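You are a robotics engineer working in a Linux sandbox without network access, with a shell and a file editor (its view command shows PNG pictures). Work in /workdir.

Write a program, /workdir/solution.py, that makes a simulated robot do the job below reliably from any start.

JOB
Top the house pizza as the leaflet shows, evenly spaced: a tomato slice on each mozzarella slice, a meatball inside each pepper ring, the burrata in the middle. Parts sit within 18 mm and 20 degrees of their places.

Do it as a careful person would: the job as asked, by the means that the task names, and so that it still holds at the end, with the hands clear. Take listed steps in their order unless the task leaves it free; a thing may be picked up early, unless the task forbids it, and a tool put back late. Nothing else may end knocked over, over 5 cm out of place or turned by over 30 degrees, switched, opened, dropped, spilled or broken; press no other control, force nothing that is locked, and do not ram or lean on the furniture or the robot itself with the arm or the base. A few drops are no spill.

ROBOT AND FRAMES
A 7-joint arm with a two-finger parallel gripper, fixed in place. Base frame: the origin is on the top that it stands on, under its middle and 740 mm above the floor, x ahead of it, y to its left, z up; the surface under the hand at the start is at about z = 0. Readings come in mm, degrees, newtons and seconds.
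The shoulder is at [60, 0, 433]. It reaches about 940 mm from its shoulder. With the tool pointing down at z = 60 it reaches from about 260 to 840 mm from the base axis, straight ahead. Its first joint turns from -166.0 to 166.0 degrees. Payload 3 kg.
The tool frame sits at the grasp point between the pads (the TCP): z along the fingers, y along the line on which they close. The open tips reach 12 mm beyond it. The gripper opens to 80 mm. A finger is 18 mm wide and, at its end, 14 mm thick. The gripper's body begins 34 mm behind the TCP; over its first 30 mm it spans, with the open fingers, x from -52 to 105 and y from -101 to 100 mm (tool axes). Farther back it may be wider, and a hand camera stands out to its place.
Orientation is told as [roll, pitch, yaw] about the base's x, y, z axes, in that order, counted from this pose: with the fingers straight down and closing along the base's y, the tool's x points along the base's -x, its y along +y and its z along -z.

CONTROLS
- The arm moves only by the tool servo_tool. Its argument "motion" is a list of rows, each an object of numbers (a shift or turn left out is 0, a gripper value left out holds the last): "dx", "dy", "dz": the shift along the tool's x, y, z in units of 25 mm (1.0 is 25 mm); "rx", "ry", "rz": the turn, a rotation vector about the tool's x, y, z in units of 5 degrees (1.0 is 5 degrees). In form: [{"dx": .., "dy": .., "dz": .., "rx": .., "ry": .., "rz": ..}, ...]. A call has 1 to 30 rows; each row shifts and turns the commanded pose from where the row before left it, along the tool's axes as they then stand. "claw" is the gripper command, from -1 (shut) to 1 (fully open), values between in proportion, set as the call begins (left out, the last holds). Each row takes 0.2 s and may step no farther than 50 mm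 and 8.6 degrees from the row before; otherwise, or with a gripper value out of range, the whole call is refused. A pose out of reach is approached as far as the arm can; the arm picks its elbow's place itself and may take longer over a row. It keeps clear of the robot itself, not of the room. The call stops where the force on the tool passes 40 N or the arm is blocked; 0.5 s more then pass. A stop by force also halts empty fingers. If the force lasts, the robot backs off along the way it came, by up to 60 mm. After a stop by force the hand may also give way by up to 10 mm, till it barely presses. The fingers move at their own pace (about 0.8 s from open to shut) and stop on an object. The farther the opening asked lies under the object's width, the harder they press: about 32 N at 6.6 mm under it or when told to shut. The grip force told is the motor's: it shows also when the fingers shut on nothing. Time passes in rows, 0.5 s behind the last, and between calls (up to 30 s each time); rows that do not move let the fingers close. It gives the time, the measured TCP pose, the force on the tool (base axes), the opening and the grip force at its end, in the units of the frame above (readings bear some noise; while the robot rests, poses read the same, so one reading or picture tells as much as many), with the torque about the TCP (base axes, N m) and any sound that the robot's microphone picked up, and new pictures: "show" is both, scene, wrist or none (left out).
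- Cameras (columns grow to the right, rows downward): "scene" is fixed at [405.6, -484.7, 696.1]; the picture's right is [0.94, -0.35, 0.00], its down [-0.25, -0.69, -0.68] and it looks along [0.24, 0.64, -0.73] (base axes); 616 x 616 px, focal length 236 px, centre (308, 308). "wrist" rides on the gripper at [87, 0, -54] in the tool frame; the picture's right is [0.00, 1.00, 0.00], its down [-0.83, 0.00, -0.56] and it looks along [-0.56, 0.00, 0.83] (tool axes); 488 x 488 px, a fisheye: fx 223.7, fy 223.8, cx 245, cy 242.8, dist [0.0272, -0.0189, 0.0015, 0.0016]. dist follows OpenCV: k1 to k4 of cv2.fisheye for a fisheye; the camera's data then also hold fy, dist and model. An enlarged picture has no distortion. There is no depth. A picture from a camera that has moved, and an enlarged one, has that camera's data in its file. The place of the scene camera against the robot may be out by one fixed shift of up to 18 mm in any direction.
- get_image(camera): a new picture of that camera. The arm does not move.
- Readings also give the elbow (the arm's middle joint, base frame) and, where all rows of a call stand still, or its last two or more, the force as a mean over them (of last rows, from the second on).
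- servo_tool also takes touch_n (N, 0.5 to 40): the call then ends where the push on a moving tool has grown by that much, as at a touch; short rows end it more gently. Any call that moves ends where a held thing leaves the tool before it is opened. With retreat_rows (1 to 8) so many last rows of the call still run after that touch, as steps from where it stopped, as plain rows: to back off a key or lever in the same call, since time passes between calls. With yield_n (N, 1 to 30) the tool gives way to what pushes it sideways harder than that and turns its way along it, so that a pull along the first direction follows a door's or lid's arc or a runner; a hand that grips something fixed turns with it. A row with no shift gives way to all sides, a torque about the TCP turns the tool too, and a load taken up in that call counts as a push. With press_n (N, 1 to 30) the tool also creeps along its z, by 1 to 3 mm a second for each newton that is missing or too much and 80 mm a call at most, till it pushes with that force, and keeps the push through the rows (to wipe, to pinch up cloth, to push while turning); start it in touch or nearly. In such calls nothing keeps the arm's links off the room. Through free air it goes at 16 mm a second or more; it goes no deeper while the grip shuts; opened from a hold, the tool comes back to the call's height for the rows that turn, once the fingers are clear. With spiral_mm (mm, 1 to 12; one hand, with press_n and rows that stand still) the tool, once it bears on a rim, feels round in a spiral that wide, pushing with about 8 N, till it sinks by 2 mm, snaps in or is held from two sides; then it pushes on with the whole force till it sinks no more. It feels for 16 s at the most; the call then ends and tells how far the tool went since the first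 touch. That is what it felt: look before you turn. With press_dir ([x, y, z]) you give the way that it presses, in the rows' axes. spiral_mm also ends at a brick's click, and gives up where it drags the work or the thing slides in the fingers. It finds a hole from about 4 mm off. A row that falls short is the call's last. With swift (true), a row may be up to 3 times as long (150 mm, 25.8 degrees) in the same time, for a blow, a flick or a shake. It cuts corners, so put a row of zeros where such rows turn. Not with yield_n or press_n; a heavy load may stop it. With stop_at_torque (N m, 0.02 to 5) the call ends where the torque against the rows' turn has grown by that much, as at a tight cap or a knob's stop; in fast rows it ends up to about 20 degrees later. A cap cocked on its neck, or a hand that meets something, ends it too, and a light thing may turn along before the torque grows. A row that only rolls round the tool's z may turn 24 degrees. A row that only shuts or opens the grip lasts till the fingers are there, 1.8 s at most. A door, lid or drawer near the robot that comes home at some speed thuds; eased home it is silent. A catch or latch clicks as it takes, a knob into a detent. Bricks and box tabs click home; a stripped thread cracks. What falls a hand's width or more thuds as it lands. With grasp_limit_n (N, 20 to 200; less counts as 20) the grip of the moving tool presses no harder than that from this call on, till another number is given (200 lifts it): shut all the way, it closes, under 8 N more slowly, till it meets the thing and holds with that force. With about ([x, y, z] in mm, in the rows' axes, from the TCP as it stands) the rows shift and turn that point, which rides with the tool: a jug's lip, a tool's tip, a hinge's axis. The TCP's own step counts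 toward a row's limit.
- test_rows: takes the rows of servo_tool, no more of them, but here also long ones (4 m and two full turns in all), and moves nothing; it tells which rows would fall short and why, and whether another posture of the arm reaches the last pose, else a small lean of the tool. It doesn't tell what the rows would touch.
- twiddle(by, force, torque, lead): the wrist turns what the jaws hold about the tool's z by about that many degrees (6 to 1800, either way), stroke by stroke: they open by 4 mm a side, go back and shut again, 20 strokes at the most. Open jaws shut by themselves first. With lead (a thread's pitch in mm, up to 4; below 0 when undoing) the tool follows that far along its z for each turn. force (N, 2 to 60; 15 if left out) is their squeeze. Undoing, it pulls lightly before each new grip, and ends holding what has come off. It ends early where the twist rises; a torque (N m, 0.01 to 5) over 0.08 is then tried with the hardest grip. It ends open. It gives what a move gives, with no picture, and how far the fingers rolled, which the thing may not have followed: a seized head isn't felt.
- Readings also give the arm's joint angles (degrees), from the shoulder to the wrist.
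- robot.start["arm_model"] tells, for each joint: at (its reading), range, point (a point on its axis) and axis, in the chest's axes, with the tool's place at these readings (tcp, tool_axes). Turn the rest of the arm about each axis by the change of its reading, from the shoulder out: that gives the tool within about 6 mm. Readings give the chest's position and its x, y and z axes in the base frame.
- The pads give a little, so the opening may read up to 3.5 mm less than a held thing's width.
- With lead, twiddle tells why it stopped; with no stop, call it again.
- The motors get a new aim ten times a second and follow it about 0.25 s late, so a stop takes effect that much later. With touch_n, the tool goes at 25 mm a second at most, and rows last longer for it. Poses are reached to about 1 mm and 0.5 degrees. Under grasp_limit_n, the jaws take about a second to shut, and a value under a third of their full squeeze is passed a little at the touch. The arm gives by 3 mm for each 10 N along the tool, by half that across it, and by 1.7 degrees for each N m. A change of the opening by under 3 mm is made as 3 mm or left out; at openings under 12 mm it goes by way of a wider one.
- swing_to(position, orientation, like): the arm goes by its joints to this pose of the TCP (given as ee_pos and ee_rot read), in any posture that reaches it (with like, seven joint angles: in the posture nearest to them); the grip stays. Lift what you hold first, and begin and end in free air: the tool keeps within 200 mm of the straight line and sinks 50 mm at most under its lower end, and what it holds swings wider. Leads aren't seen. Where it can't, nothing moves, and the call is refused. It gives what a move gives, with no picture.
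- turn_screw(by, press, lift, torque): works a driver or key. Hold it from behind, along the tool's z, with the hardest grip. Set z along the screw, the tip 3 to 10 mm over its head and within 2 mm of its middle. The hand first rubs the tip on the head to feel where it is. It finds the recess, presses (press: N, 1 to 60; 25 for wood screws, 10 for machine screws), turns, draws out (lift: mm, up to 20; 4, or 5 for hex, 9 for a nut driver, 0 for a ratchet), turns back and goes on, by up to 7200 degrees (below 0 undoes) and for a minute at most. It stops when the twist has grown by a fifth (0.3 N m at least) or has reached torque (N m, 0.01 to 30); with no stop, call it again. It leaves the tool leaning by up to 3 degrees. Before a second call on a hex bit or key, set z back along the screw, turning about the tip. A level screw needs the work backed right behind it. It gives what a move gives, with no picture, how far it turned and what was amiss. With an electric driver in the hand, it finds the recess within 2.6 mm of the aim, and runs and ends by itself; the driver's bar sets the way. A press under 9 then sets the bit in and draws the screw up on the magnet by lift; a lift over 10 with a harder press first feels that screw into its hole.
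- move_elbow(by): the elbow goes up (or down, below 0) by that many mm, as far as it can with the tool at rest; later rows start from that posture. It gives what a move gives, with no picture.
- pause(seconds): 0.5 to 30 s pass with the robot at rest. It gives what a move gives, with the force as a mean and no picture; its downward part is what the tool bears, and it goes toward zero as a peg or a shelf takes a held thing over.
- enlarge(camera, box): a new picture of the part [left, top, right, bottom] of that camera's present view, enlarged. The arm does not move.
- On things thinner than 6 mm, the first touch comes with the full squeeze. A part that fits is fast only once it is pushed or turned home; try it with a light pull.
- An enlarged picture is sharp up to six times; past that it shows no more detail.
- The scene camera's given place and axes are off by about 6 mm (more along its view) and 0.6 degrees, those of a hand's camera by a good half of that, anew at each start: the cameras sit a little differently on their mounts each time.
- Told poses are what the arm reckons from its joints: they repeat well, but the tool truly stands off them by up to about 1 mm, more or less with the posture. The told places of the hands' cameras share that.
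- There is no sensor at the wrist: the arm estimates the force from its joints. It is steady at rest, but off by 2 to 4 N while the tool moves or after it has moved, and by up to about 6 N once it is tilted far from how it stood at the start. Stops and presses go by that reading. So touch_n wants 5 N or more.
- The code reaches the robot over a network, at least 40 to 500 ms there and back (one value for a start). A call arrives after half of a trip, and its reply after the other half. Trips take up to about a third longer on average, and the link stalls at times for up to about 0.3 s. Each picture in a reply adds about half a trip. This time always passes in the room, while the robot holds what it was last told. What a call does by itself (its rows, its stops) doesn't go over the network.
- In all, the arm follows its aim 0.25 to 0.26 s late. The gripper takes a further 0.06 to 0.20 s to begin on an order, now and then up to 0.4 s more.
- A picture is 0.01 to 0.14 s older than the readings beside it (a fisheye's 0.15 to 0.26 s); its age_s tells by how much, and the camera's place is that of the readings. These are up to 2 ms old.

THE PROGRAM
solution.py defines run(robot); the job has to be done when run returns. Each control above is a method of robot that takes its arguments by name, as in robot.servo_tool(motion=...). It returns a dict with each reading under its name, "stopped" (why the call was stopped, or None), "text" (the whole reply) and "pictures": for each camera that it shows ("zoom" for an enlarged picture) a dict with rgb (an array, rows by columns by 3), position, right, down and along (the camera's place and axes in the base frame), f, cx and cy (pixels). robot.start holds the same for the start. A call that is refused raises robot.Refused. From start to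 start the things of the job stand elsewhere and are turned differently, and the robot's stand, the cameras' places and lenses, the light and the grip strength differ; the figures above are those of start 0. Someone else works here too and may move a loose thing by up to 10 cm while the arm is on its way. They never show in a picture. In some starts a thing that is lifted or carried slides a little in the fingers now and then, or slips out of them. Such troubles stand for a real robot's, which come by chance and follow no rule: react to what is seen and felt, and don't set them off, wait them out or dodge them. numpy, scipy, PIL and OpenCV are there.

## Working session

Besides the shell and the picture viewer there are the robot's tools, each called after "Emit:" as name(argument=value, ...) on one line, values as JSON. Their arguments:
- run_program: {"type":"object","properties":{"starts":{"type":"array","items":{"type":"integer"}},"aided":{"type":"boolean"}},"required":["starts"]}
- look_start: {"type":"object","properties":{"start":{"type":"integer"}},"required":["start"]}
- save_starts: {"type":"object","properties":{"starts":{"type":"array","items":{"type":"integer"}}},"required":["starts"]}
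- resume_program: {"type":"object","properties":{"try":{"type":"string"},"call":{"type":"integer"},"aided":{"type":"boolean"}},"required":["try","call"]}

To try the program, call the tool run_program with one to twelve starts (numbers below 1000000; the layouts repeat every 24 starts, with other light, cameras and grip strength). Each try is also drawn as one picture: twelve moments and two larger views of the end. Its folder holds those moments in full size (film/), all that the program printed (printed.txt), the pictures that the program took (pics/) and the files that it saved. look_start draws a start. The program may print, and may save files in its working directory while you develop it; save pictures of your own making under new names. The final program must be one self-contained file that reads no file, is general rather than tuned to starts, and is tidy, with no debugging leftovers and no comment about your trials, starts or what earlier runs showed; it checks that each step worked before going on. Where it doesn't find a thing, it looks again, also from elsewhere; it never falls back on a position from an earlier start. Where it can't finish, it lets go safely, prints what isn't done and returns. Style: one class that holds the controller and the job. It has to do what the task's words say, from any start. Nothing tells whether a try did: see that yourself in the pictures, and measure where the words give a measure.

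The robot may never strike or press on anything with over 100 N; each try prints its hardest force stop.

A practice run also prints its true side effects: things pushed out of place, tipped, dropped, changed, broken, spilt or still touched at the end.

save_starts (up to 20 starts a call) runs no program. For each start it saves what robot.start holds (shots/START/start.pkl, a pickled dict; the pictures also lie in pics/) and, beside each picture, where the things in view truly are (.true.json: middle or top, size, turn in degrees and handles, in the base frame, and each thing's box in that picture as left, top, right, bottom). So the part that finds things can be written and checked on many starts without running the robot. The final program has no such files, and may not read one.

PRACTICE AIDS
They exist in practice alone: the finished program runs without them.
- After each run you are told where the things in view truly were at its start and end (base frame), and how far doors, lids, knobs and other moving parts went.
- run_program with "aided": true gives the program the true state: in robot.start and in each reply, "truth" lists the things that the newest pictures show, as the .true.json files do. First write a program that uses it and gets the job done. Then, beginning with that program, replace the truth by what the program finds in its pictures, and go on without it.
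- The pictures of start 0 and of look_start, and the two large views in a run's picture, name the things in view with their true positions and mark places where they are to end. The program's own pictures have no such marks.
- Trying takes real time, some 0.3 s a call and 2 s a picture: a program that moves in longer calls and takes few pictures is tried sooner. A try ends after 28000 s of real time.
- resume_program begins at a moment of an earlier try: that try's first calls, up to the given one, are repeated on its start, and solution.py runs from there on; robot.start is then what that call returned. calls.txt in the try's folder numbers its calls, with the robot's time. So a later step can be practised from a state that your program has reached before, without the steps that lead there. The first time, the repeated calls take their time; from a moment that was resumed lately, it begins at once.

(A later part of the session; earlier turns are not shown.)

View /workdir/dev/sheet_scene0.png

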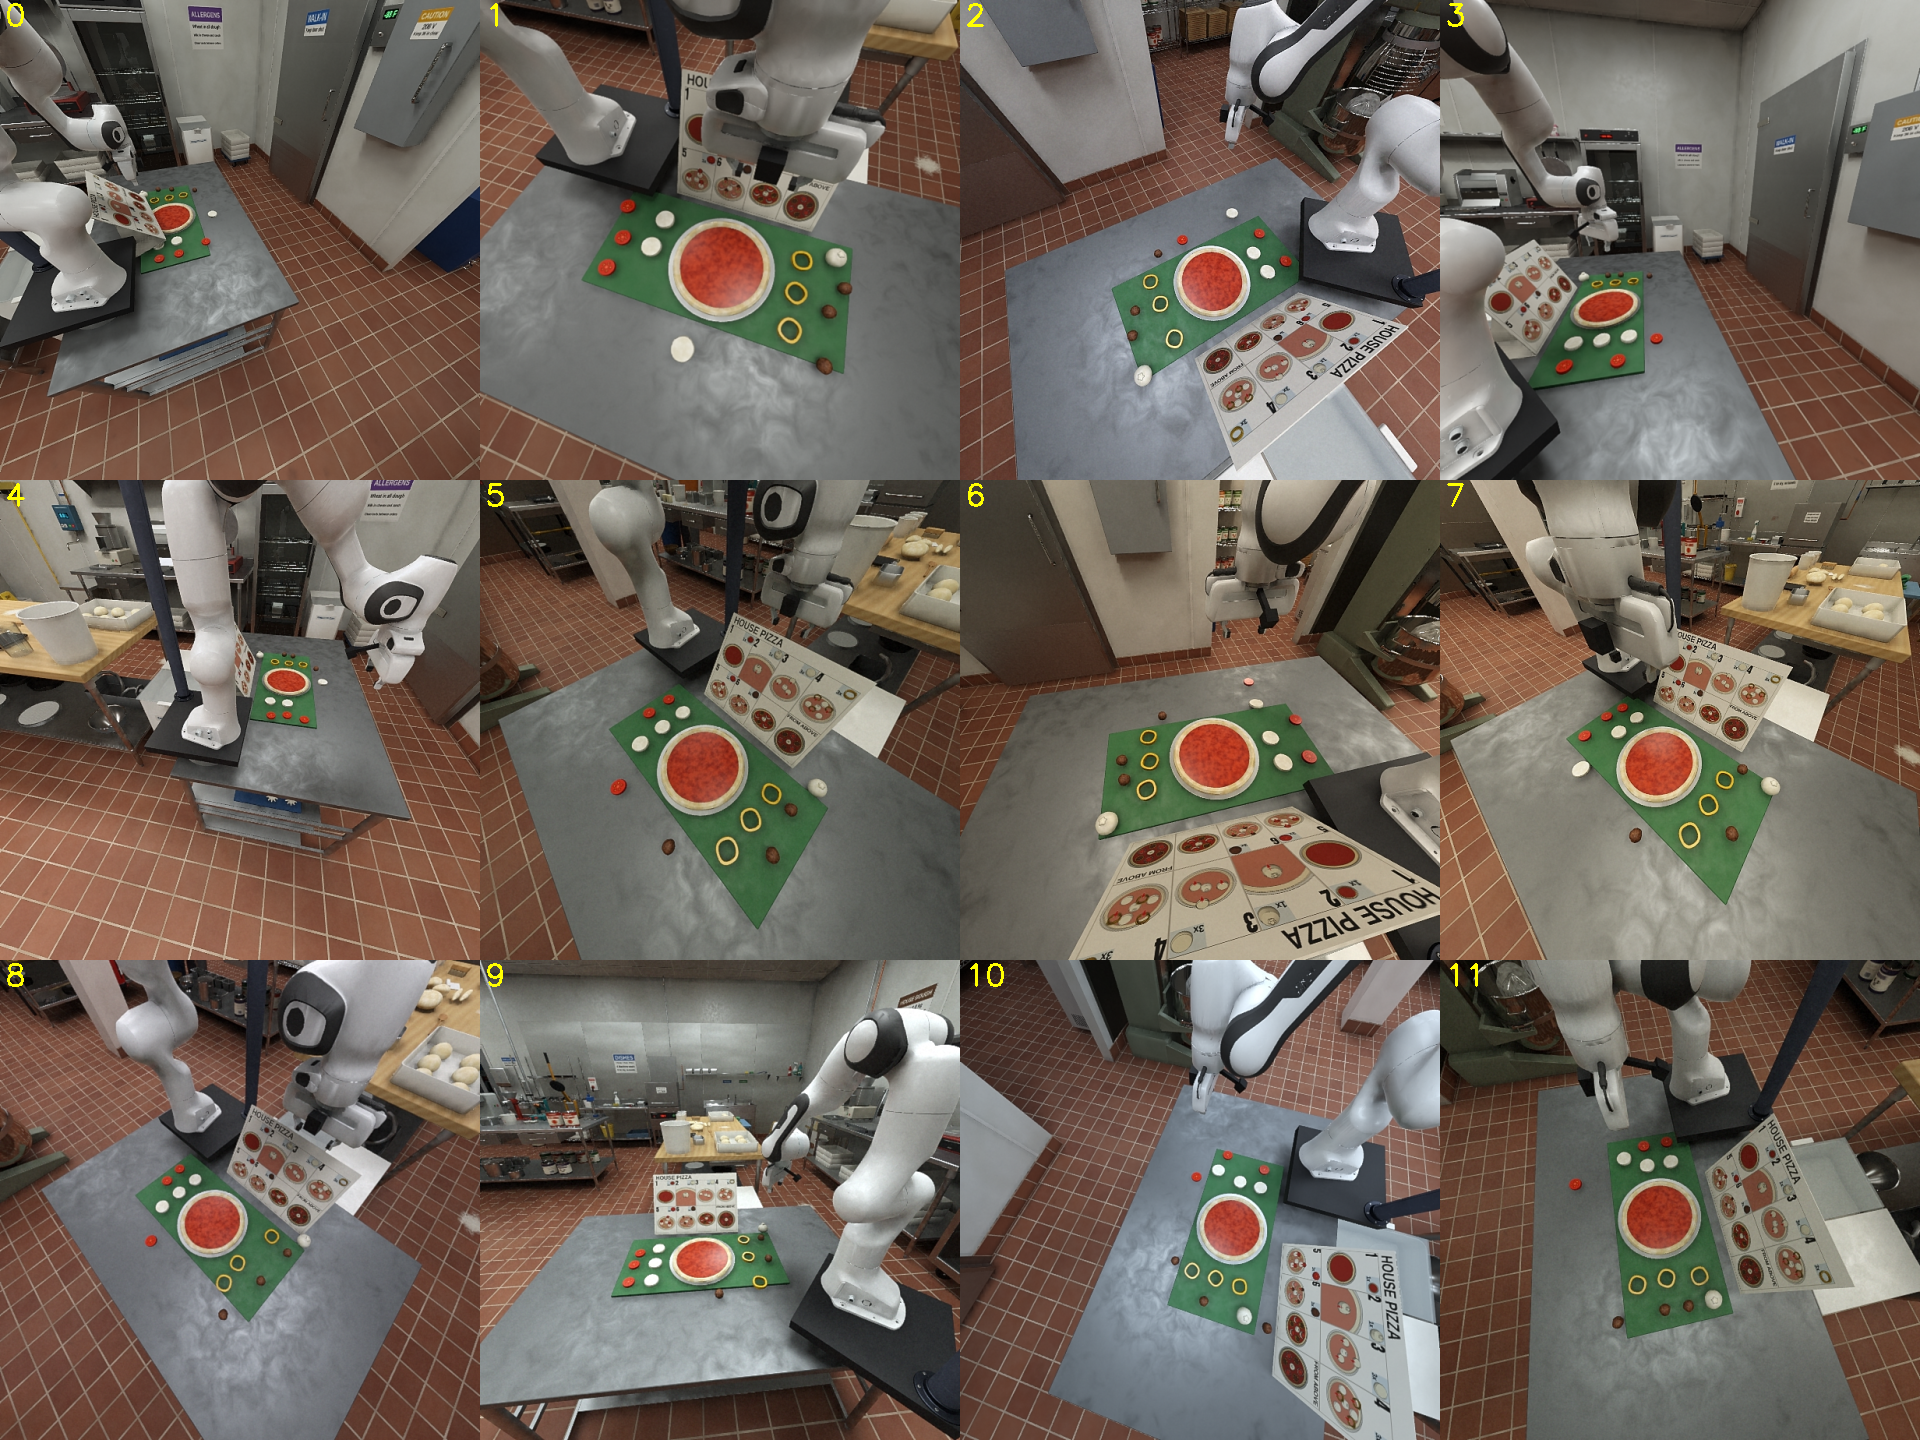

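View /workdir/dev/sheet_scene1.png

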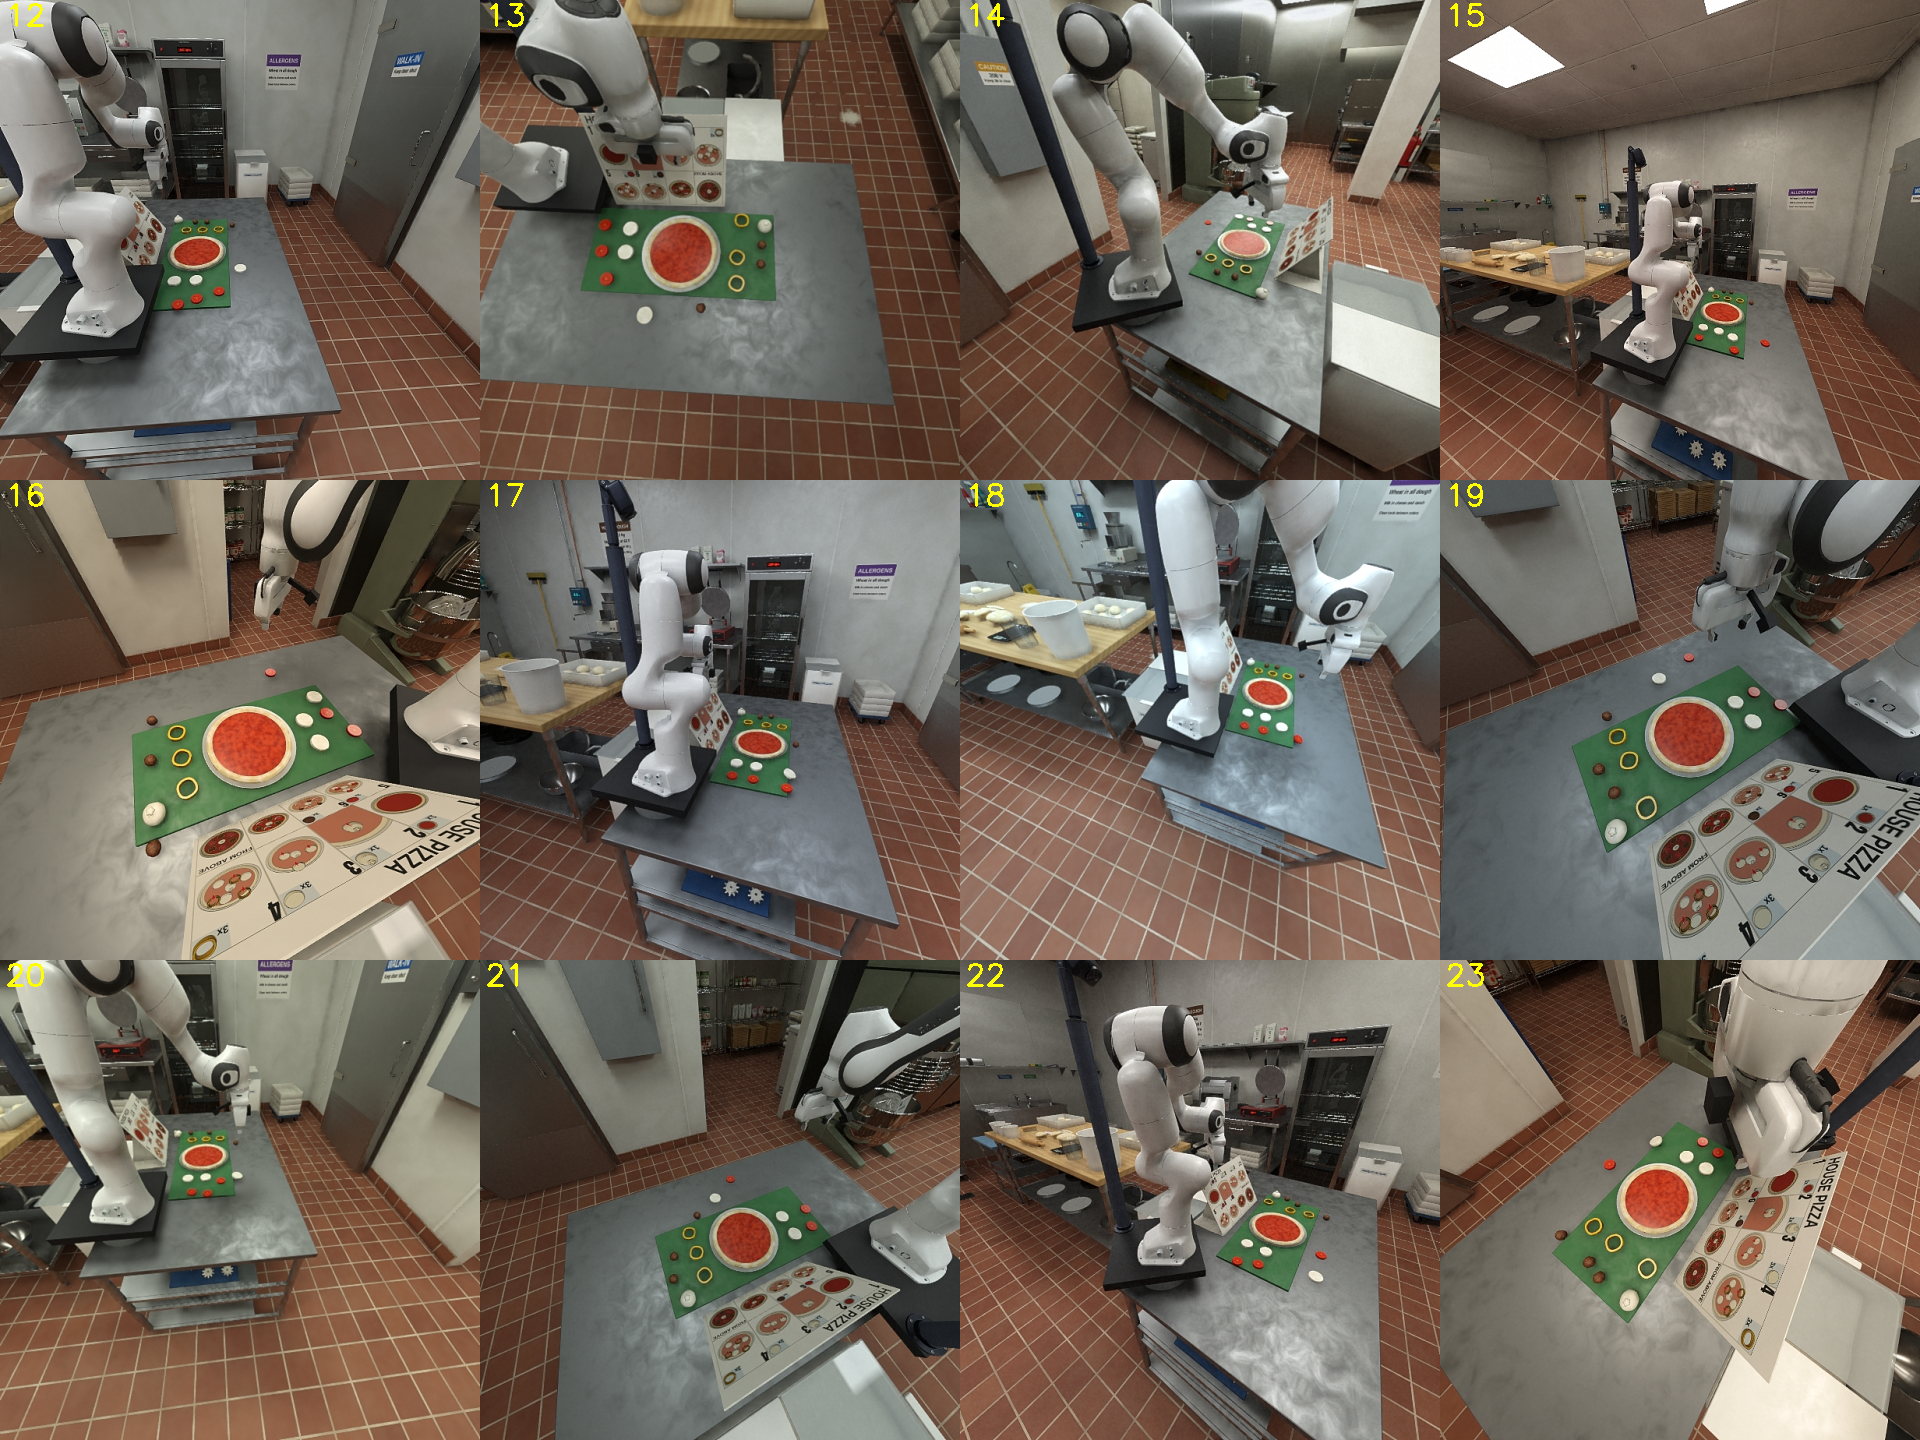

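```bash
cd /workdir; cat > solution.py <<'E'
def run(robot):
    r=robot.enlarge(camera='scene', box=[285,160,515,390])
    print(r['text']); print({k:v for k,v in r['pictures']['zoom'].items() if k!='rgb'}, r['pictures']['zoom']['rgb'].shape)
    r=robot.enlarge(camera='scene', box=[345,270,445,370])
    r=robot.enlarge(camera='scene', box=[280,240,390,350])
    r=robot.enlarge(camera='scene', box=[130,260,430,560])
    r=robot.enlarge(camera='wrist', box=[100,60,390,350])
    print(r['text']); print({k:v for k,v in r['pictures']['zoom'].items() if k!='rgb'}, r['pictures']['zoom']['rgb'].shape)
    print(dir(robot))
E
```

```text
(no output)
```

Emit:
run_program(starts=[5])

```text
start 5: the program ran to its end; ended at 1 s after 5 calls; force stops 0; side effects: none; picture: runs/004_start5/film.png
truly, at the start (base frame, mm): mozzarella slice middle [405.0, 306.0, 18.0], turned -24.0 degrees; mozzarella slice middle [317.0, 305.0, 18.0], turned 170.0 degrees; mozzarella slice middle [229.0, 306.0, 18.0], turned 129.0 degrees; vine tomato slice middle [523.0, 373.0, 5.0], turned 158.0 degrees; vine tomato slice middle [317.0, 219.0, 17.0], turned 17.0 degrees; vine tomato slice middle [229.0, 218.0, 17.0], turned -129.0 degrees; yellow pepper ring middle [405.0, 697.0, 19.0], turned -133.0 degrees; yellow pepper ring middle [317.0, 696.0, 19.0], turned -50.0 degrees; yellow pepper ring middle [229.0, 698.0, 19.0], turned 87.0 degrees; beef meatball middle [501.0, 592.0, 14.0], turned -162.0 degrees; beef meatball middle [337.0, 778.0, 26.0], turned -13.0 degrees; beef meatball middle [225.0, 757.0, 26.0], turned 177.0 degrees; burrata middle [121.0, 782.0, 22.0], turned -134.0 degrees; house pizza leaflet middle [16.0, 496.0, 133.0], turned 89.0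 degrees; pizza flour bin lid middle [-350.0, 443.0, -74.0], turned to -0.0 degrees (shut 0.0, open 105.0)
truly, at the end (base frame, mm): mozzarella slice middle [405.0, 306.0, 18.0], turned -24.0 degrees; mozzarella slice middle [317.0, 305.0, 18.0], turned 170.0 degrees; mozzarella slice middle [229.0, 306.0, 18.0], turned 129.0 degrees; vine tomato slice middle [523.0, 373.0, 5.0], turned 158.0 degrees; vine tomato slice middle [317.0, 219.0, 17.0], turned 17.0 degrees; vine tomato slice middle [229.0, 218.0, 17.0], turned -129.0 degrees; yellow pepper ring middle [405.0, 697.0, 19.0], turned -133.0 degrees; yellow pepper ring middle [317.0, 696.0, 19.0], turned -50.0 degrees; yellow pepper ring middle [229.0, 698.0, 19.0], turned 87.0 degrees; beef meatball middle [501.0, 592.0, 14.0], turned -162.0 degrees; beef meatball middle [337.0, 778.0, 26.0], turned -13.0 degrees; beef meatball middle [225.0, 757.0, 26.0], turned 177.0 degrees; burrata middle [121.0, 782.0, 22.0], turned -134.0 degrees; house pizza leaflet middle [16.0, 496.0, 133.0], turned 89.0 degrees; pizza flour bin lid middle [-350.0, 443.0, -74.0], turned to -0.0 degrees (shut 0.0, open 105.0)
truly, parts that move: pizza flour bin lid turns from 0 (shut) to 105 (open) degrees: -0 at the start, -0 to -0 on the way, -0 at the end
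2.68 times; it has an f, cx and cy of its own
{'position': array([390.9, 641.1, 533.3]), 'right': array([-0.6983,  0.7158,  0.    ]), 'down': array([ 0.6046,  0.5899, -0.5353]), 'along': array([-0.3832, -0.3738, -0.8446]), 'f': 578.8, 'cx': 61.6, 'cy': 396.4, 'age_s': 0.096} (616, 616, 3)
1.05 times; it has an f, cx and cy of its own
{'position': array([-174.9,  456.9,  323.4]), 'right': array([ 4.e-04,  1.e+00, -7.e-04]), 'down': array([8.267e-01, 1.000e-04, 5.625e-01]), 'along': array([ 5.625e-01, -7.000e-04, -8.267e-01]), 'f': 235.1, 'cx': 243.8, 'cy': 325.9, 'age_s': 0.184} (488, 488, 3)
['Refused', '__class__', '__delattr__', '__dict__', '__dir__', '__doc__', '__eq__', '__firstlineno__', '__format__', '__ge__', '__getattr__', '__getattribute__', '__getstate__', '__gt__', '__hash__', '__init__', '__init_subclass__', '__le__', '__lt__', '__module__', '__ne__', '__new__', '__reduce__', '__reduce_ex__', '__repr__', '__setattr__', '__sizeof__', '__static_attributes__', '__str__', '__subclasshook__', '__weakref__', '_answer', '_n', 'start']
```

```bash
cd /workdir; ls -R runs/004_start5; cat runs/004_start5/calls.txt; head -20 runs/004_start5/printed.txt
```

```text
runs/004_start5:
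calls.txt
film
film.png
pics
printed.txt
solution.py

runs/004_start5/film:
00_0s.png
01_0s.png
02_0s.png
03_0s.png
04_0s.png
05_0s.png
06_1s.png
07_1s.png
08_1s.png
09_1s.png
10_1s.png
11_1s.png

runs/004_start5/pics:
000_scene.json
000_scene.png
000_wrist.json
000_wrist.png
001_zoom.json
001_zoom.png
002_zoom.json
002_zoom.png
003_zoom.json
003_zoom.png
004_zoom.json
004_zoom.png
005_zoom.json
005_zoom.png
1 0.1 s enlarge
2 0.4 s enlarge
3 0.7 s enlarge
4 1.0 s enlarge
5 1.2 s enlarge
2.68 times; it has an f, cx and cy of its own
{'position': array([390.9, 641.1, 533.3]), 'right': array([-0.6983,  0.7158,  0.    ]), 'down': array([ 0.6046,  0.5899, -0.5353]), 'along': array([-0.3832, -0.3738, -0.8446]), 'f': 578.8, 'cx': 61.6, 'cy': 396.4, 'age_s': 0.096} (616, 616, 3)
1.05 times; it has an f, cx and cy of its own
{'position': array([-174.9,  456.9,  323.4]), 'right': array([ 4.e-04,  1.e+00, -7.e-04]), 'down': array([8.267e-01, 1.000e-04, 5.625e-01]), 'along': array([ 5.625e-01, -7.000e-04, -8.267e-01]), 'f': 235.1, 'cx': 243.8, 'cy': 325.9, 'age_s': 0.184} (488, 488, 3)
['Refused', '__class__', '__delattr__', '__dict__', '__dir__', '__doc__', '__eq__', '__firstlineno__', '__format__', '__ge__', '__getattr__', '__getattribute__', '__getstate__', '__gt__', '__hash__', '__init__', '__init_subclass__', '__le__', '__lt__', '__module__', '__ne__', '__new__', '__reduce__', '__reduce_ex__', '__repr__', '__setattr__', '__sizeof__', '__static_attributes__', '__str__', '__subclasshook__', '__weakref__', '_answer', '_n', 'start']
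```

View /workdir/runs/004_start5/pics/001_zoom.png

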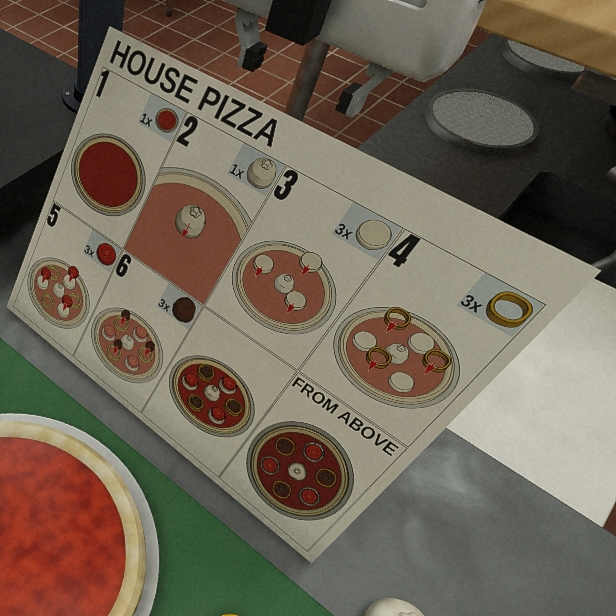

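View /workdir/runs/004_start5/pics/002_zoom.png

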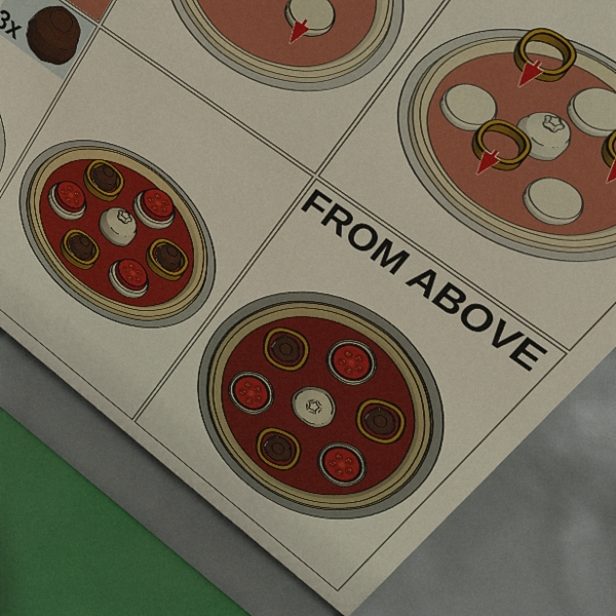

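View /workdir/runs/004_start5/film.png

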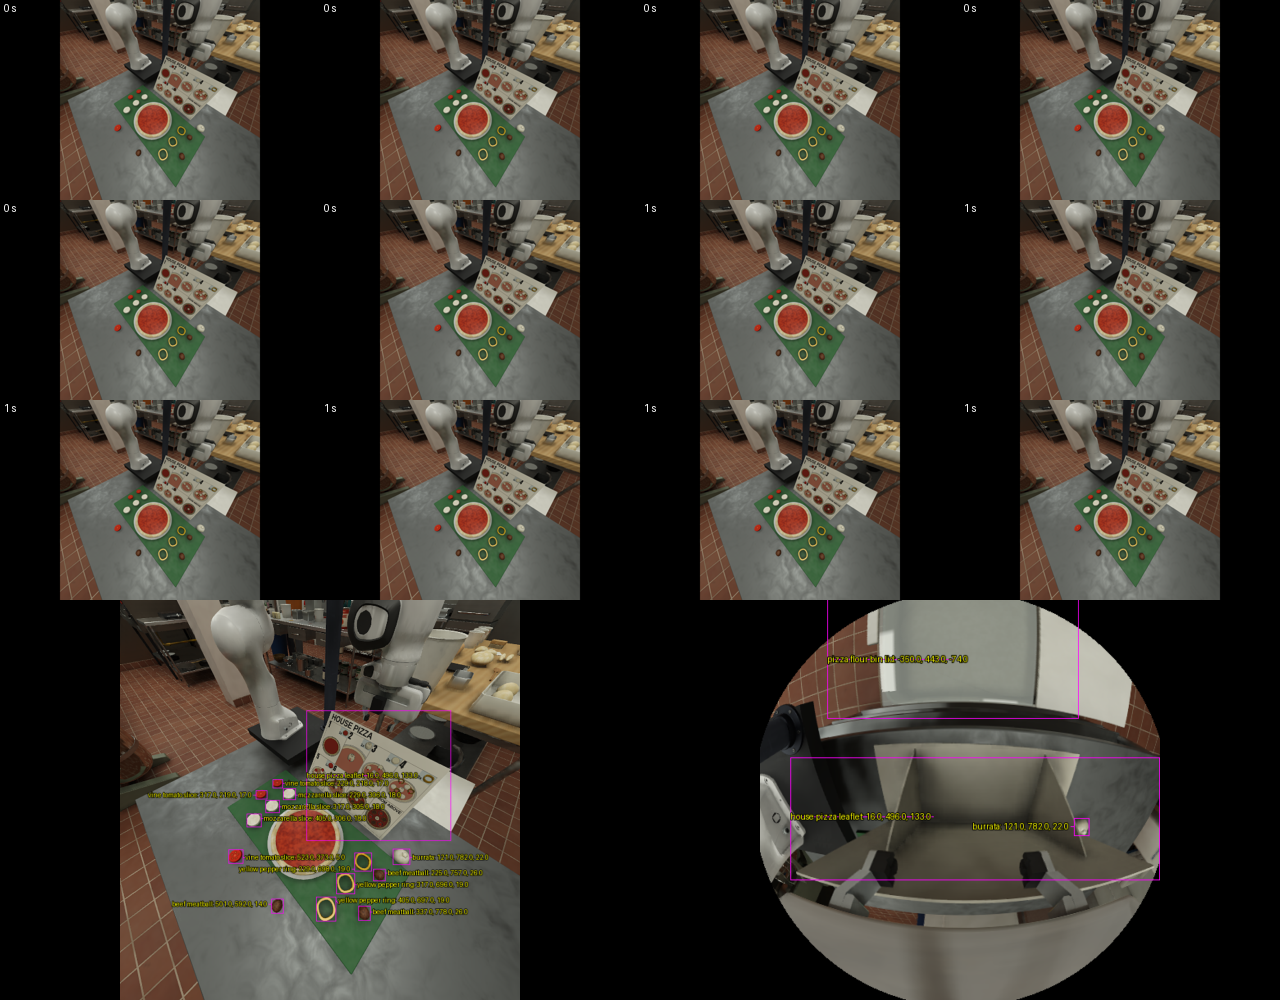

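```bash
cd /workdir; cat > dev/rect.py <<'E'
import cv2, numpy as np, json
P='runs/004_start5/pics/'
def K(n):
    j=json.load(open(P+n+'.json')); return np.array([[j['f'],0,j['cx']],[0,j['f'],j['cy']],[0,0,1]])
src=np.float32([[109,27],[601,270],[311,562],[6,306]])
S=4
H=cv2.getPerspectiveTransform(src,np.float32([[0,0],[420,0],[420,297],[0,297]])*S)
im=cv2.warpPerspective(cv2.imread(P+'001_zoom.png'),H,(420*S,297*S),flags=cv2.INTER_CUBIC)
for n in ['002_zoom','003_zoom']:
    H2=H@K('001_zoom')@np.linalg.inv(K(n))
    a=cv2.warpPerspective(cv2.imread(P+n+'.png'),H2,(420*S,297*S),flags=cv2.INTER_CUBIC)
    m=cv2.warpPerspective(np.ones((616,616),np.uint8),H2,(420*S,297*S),flags=cv2.INTER_NEAREST)
    m=cv2.erode(m,np.ones((7,7)))
    im[m>0]=a[m>0]
im=np.clip(im*1.6,0,255).astype(np.uint8)
cv2.imwrite('dev/leaflet.png',im)
cv2.imwrite('dev/leaflet_plan.png',cv2.resize(im[700:1150,1220:1670],None,fx=2,fy=2,interpolation=cv2.INTER_CUBIC))
E
python3 dev/rect.py
```

```text
(no output)
```

View /workdir/dev/leaflet.png

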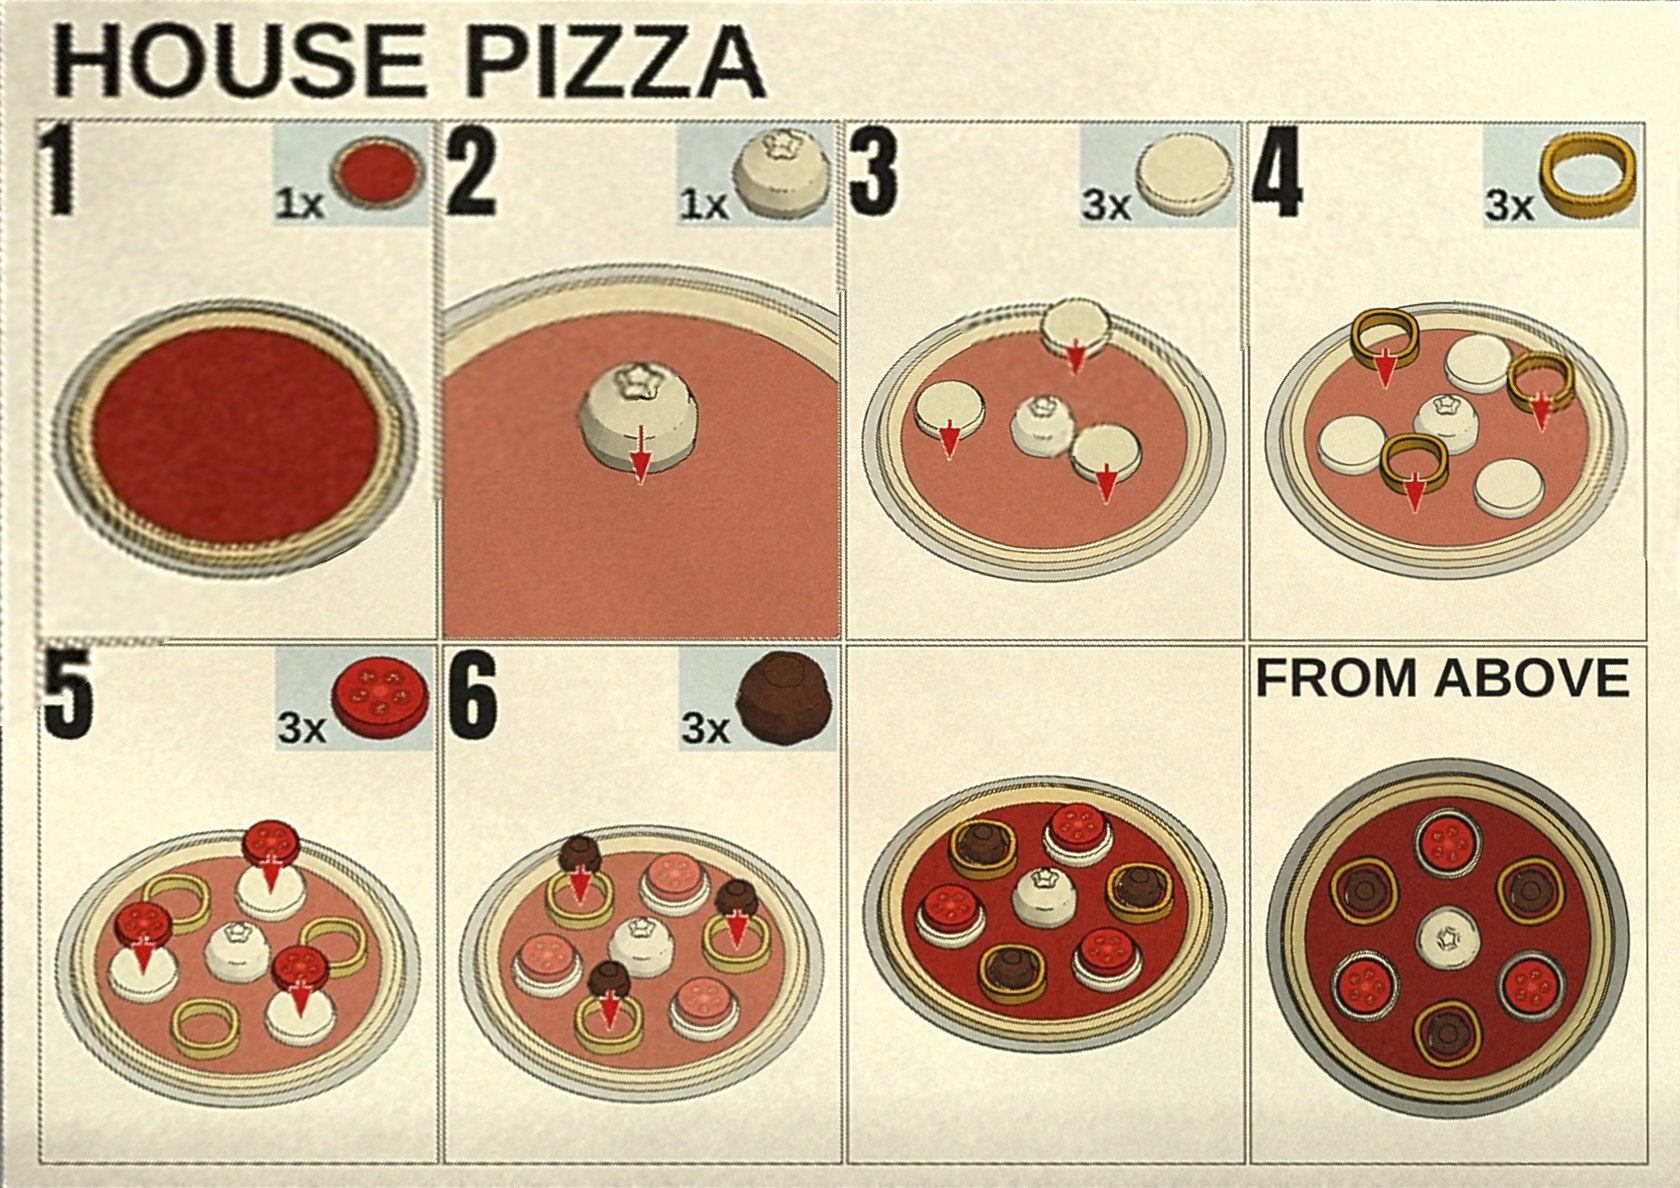

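View /workdir/dev/leaflet_plan.png

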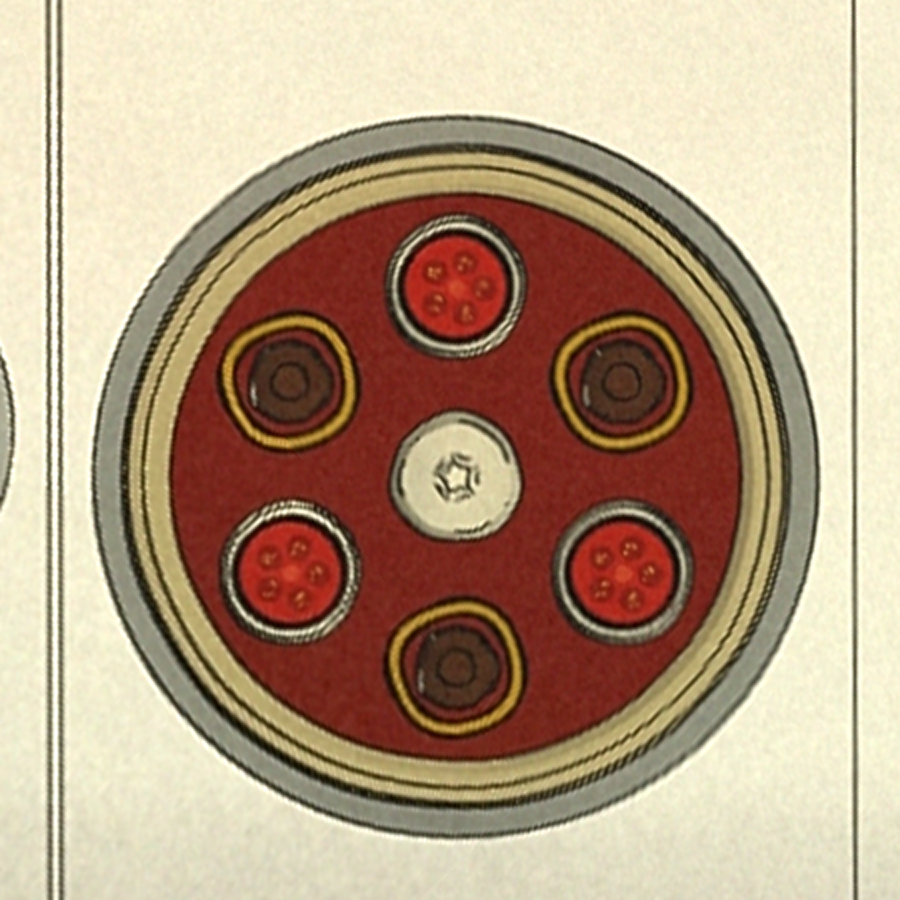

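```bash
cd /workdir; cat > solution.py <<'E'
import numpy as np, pickle
from scipy.spatial.transform import Rotation as Rot
R0=np.diag([-1.,1,-1])
class C:
    def __init__(s,robot):
        s.r=robot; s.last=robot.start; s.p=np.array(s.last['ee_pos'],float); s.R=s.rot(s.last['ee_rot'])
    def rot(s,e): return Rot.from_euler('xyz',e,degrees=True).as_matrix()@R0
    def rows(s,p,R,step=45,turn=8):
        p0=np.array(s.last['ee_pos'],float); Ra=s.rot(s.last['ee_rot'])
        rv=Rot.from_matrix(Ra.T@R).as_rotvec()
        n=int(max(1,np.ceil(np.linalg.norm(p-p0)/step),np.ceil(np.degrees(np.linalg.norm(rv))/turn)))
        out=[]
        for i in range(n):
            Ri=Ra@Rot.from_rotvec(rv*i/n).as_matrix()
            d=Ri.T@(p-p0)/n/25; w=np.degrees(rv)/n/5
            out.append(dict(dx=d[0],dy=d[1],dz=d[2],rx=w[0],ry=w[1],rz=w[2]))
        return out
    def go(s,p,yaw=0,tilt=0,**k):
        R=Rot.from_euler('z',yaw,degrees=True).as_matrix()@R0@Rot.from_euler('y',tilt,degrees=True).as_matrix()
        rows=s.rows(np.array(p,float),R)
        s.last=s.r.servo_tool(motion=rows,**k); print('GO',p,yaw,tilt,'\n',s.last['text'],s.last['stopped'])
        return s.last
    def zoom(s,pt,half):
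        c=s.r.start['pictures']['scene']; d=np.array(pt)-c['position']; z=d@c['along']
        u=c['cx']+c['f']*(d@c['right'])/z; v=c['cy']+c['f']*(d@c['down'])/z; h=half*c['f']/z
        return s.r.enlarge(camera='scene',box=[int(max(0,u-h)),int(max(0,v-h)),int(min(616,u+h)),int(min(616,v+h))])
def run(robot):
    c=C(robot)
    c.zoom([200,400,150],400)
    p=c.p.copy(); p[2]=420
    c.go(p,show='wrist')
    c.go([480,400,380],0,show='wrist')
    robot.enlarge(camera='wrist',box=[60,20,430,330])
    c.go([380,400,380],90,show='wrist')
    c.go([300,400,420],180,show='wrist')
    robot.enlarge(camera='wrist',box=[60,20,430,330])
    c.go([350,100,380],90,show='wrist')
    c.go([400,-200,300],0,show='wrist')
    c.zoom([400,-200,400],200)
    c.go([400,-200,300],-70,show='wrist')
    c.zoom([400,-200,400],200)
    print(robot.test_rows(motion=[dict(dz=1),dict(dx=30)]))
E
```

```text
(no output)
```

Emit:
run_program(starts=[0], aided=true)

```text
start 0: the program ran to its end; ended at 20 s after 13 calls; force stops 0; side effects: none; picture: runs/005_start0/film.png
truly, at the start (base frame, mm): mozzarella slice middle [537.0, 364.0, 6.0], turned -149.0 degrees; mozzarella slice middle [317.0, 205.0, 18.0], turned 170.0 degrees; mozzarella slice middle [229.0, 206.0, 18.0], turned 129.0 degrees; vine tomato slice middle [452.0, 152.0, 17.0], turned -106.0 degrees; vine tomato slice middle [317.0, 119.0, 17.0], turned 17.0 degrees; vine tomato slice middle [229.0, 118.0, 17.0], turned -129.0 degrees; yellow pepper ring middle [405.0, 597.0, 19.0], turned -133.0 degrees; yellow pepper ring middle [317.0, 596.0, 19.0], turned -50.0 degrees; yellow pepper ring middle [229.0, 598.0, 19.0], turned 87.0 degrees; beef meatball middle [486.0, 647.0, 14.0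], turned -62.0 degrees; beef meatball middle [342.0, 689.0, 26.0], turned 108.0 degrees; beef meatball middle [257.0, 716.0, 26.0], turned -139.0 degrees; burrata middle [167.0, 675.0, 34.0], turned 138.0 degrees; house pizza leaflet middle [110.0, 384.0, 150.0], turned 103.0 degrees; sauced pizza middle [305.0, 400.0, 21.0], turned 90.0 degrees; topping board middle [300.0, 400.0, 6.0], turned 90.0 degrees
truly, at the end (base frame, mm): mozzarella slice middle [537.0, 364.0, 6.0], turned -149.0 degrees
]
width: 80.1
grasp_force: 0.1
joint angles: [-14.5, -14.3, -16.8, 155.9, -6.7, 37.7, 44.6]
elbow: [53.0, -23.2, 759.2]
joints allow a turn about the tool's z of: [80.0, -290.0]
chest position: [0.0, 0.0, 433.0]
chest axes: [[1.0, 0.0, 0.0], [0.0, 1.0, 0.0], [0.0, 0.0, 1.0]] None
{'stopped': None, 'text': "would fall short: row 2 (row 2: the arm would meet the robot's body; short by 530.0 mm and 0.0 degrees; another posture of the arm reaches the last pose)", 'would fall short': "row 2 (row 2: the arm would meet the robot's body; short by 530.0 mm and 0.0 degrees; another posture of the arm reaches the last pose)", 'truth': [{'name': 'mozzarella slice', 'centre': [537.0, 364.0, 6.0], 'size': [54.0, 54.0, 12.0], 'yaw': -149.0, 'tilt': 0, 'foot_top_z': [0.0, 12.0]}, {'name': 'mozzarella slice', 'centre': [317.0, 205.0, 18.0], 'size': [54.0, 54.0, 12.0], 'yaw': 170.0, 'tilt': 0, 'foot_top_z': [12.0, 24.0]}, {'name': 'mozzarella slice', 'centre': [229.0, 206.0, 18.0], 'size': [54.0, 54.0, 12.0], 'yaw': 129.0, 'tilt': 0, 'foot_top_z': [12.0, 24.0]}, {'name': 'vine tomato slice', 'centre': [452.0, 152.0, 17.0], 'size': [44.0, 44.0, 10.0], 'yaw': -106.0, 'tilt': 0, 'foot_top_z': [12.0, 22.0]}, {'name': 'vine tomato slice', 'centre': [317.0, 119.0, 17.0], 'size': [44.0, 44.0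, 10.0], 'yaw': 17.0, 'tilt': 0, 'foot_top_z': [12.0, 22.0]}, {'name': 'vine tomato slice', 'centre': [229.0, 118.0, 17.0], 'size': [44.0, 44.0, 10.0], 'yaw': -129.0, 'tilt': 0, 'foot_top_z': [12.0, 22.0]}, {'name': 'yellow pepper ring', 'centre': [405.0, 597.0, 19.0], 'size': [53.0, 50.0, 13.0], 'yaw': -133.0, 'tilt': 0, 'foot_top_z': [12.0, 25.0]}, {'name': 'yellow pepper ring', 'centre': [317.0, 596.0, 19.0], 'size': [53.0, 50.0, 13.0], 'yaw': -50.0, 'tilt': 0, 'foot_top_z': [12.0, 25.0]}, {'name': 'yellow pepper ring', 'centre': [229.0, 598.0, 19.0], 'size': [53.0, 50.0, 13.0], 'yaw': 87.0, 'tilt': 0, 'foot_top_z': [12.0, 25.0]}, {'name': 'beef meatball', 'centre': [486.0, 647.0, 14.0], 'size': [32.0, 32.0, 27.0], 'yaw': -62.0, 'tilt': 0, 'foot_top_z': [0.0, 27.0]}, {'name': 'beef meatball', 'centre': [342.0, 689.0, 26.0], 'size': [32.0, 32.0, 27.0], 'yaw': 108.0, 'tilt': 0, 'foot_top_z': [12.0, 39.0]}, {'name': 'beef meatball', 'centre': [257.0, 716.0, 26.0], 'size': [32.0, 32.0, 27.0], 'yaw': -139.0, 'tilt': 0, 'foot_top_z': [12.0, 39.0]}, {'name': 'burrata', 'centre': [167.0, 675.0, 34.0], 'size': [50.0, 50.0, 43.0], 'yaw': 138.0, 'tilt': 0, 'foot_top_z': [12.0, 55.0]}], 'pictures': {}}
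```

```bash
cd /workdir; grep -E "GO|ee_pos|ee_rot|joint angles|contact_f|time_s|allow" runs/005_start0/printed.txt | cut -c1-200 | paste - - - - - - - | head -20; ls runs/005_start0/pics | grep png
cat > dev/mont.py <<'E'
import sys,cv2,numpy as np
out=sys.argv[1]; cols=int(sys.argv[2]); size=int(sys.argv[3]); fs=sys.argv[4:]
ims=[]
for f in fs:
    im=cv2.imread(f); im=cv2.resize(im,(size,size),interpolation=cv2.INTER_AREA if im.shape[0]>size else cv2.INTER_CUBIC)
    p=f.split('/'); cv2.putText(im,(p[1] if len(p)>2 else '')[-12:]+' '+p[-1][:-4],(3,14),0,0.45,(0,255,255),1); ims.append(im)
while len(ims)%cols: ims.append(np.zeros_like(ims[0]))
cv2.imwrite(out,np.vstack([np.hstack(ims[i:i+cols]) for i in range(0,len(ims),cols)]))
E
python3 dev/mont.py dev/m.png 4 488 $(ls runs/005_start0/pics/*.png | tail -n +3)
```

```text
GO [212.5 436.3 420. ] 0 0 	 time_s: 1.5	ee_pos: [212.0, 435.4, 419.6]	ee_rot: [0.1, 0.0, 0.0]	contact_force: [0.2, -0.4, 0.3]	joint angles: [68.8, -14.0, 1.8, 135.9, 0.5, 58.0, 70.3]	joints allow a turn about the tool's z of: [50.0, -290.0]
GO [480, 400, 380] 0 0 	 time_s: 4.3	ee_pos: [480.2, 400.4, 379.8]	ee_rot: [0.0, 0.0, 0.0]	contact_force: [-0.7, -0.1, 0.8]	joint angles: [53.3, 8.5, -10.0, 115.7, 1.8, 55.9, 42.4]	joints allow a turn about the tool's z of: [80.0, -250.0]
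GO [380, 400, 380] 90 0 	 time_s: 8.2	ee_pos: [380.9, 400.4, 379.8]	ee_rot: [-0.2, 0.0, 89.9]	contact_force: [-1.6, -0.9, 0.6]	joint angles: [53.6, -2.5, -2.3, 129.6, -0.3, 52.8, -38.3]	joints allow a turn about the tool's z of: [150.0, -170.0]
GO [300, 400, 420] 180 0 	 time_s: 11.2	ee_pos: [300.1, 399.8, 421.1]	ee_rot: [-0.3, -0.2, -179.9]	contact_force: [0.7, -0.7, 0.6]	joint angles: [67.6, -13.4, -8.3, 135.0, -1.9, 58.2, -119.6]	joints allow a turn about the tool's z of: [240.0, -90.0]
GO [350, 100, 380] 90 0 	 time_s: 14.4	ee_pos: [350.2, 99.6, 381.9]	ee_rot: [0.0, 0.1, 89.6]	contact_force: [0.8, -0.8, 0.3]	joint angles: [31.6, -42.9, -13.1, 163.9, -10.5, 58.7, -62.1]	joints allow a turn about the tool's z of: [170.0, -190.0]
GO [400, -200, 300] 0 0 	 time_s: 17.6	ee_pos: [401.7, -200.3, 300.7]	ee_rot: [-0.2, 0.2, 0.2]	contact_force: [-0.3, -1.3, 0.3]	joint angles: [-4.4, -15.0, -27.3, 155.2, -11.3, 38.8, -22.3]	joints allow a turn about the tool's z of: [150.0, -220.0]
GO [400, -200, 300] -70 0 	 time_s: 20.1	ee_pos: [400.2, -199.6, 299.8]	ee_rot: [0.2, -0.2, -70.2]	contact_force: [0.0, -0.1, 0.7]	joint angles: [-14.5, -14.3, -16.8, 155.9, -6.7, 37.7, 44.6]	joints allow a turn about the tool's z of: [80.0, -290.0]
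000_scene.png
000_wrist.png
001_zoom.png
002_wrist.png
003_wrist.png
004_zoom.png
005_wrist.png
007_wrist.png
008_zoom.png
009_wrist.png
011_wrist.png
012_zoom.png
013_wrist.png
015_zoom.png
```

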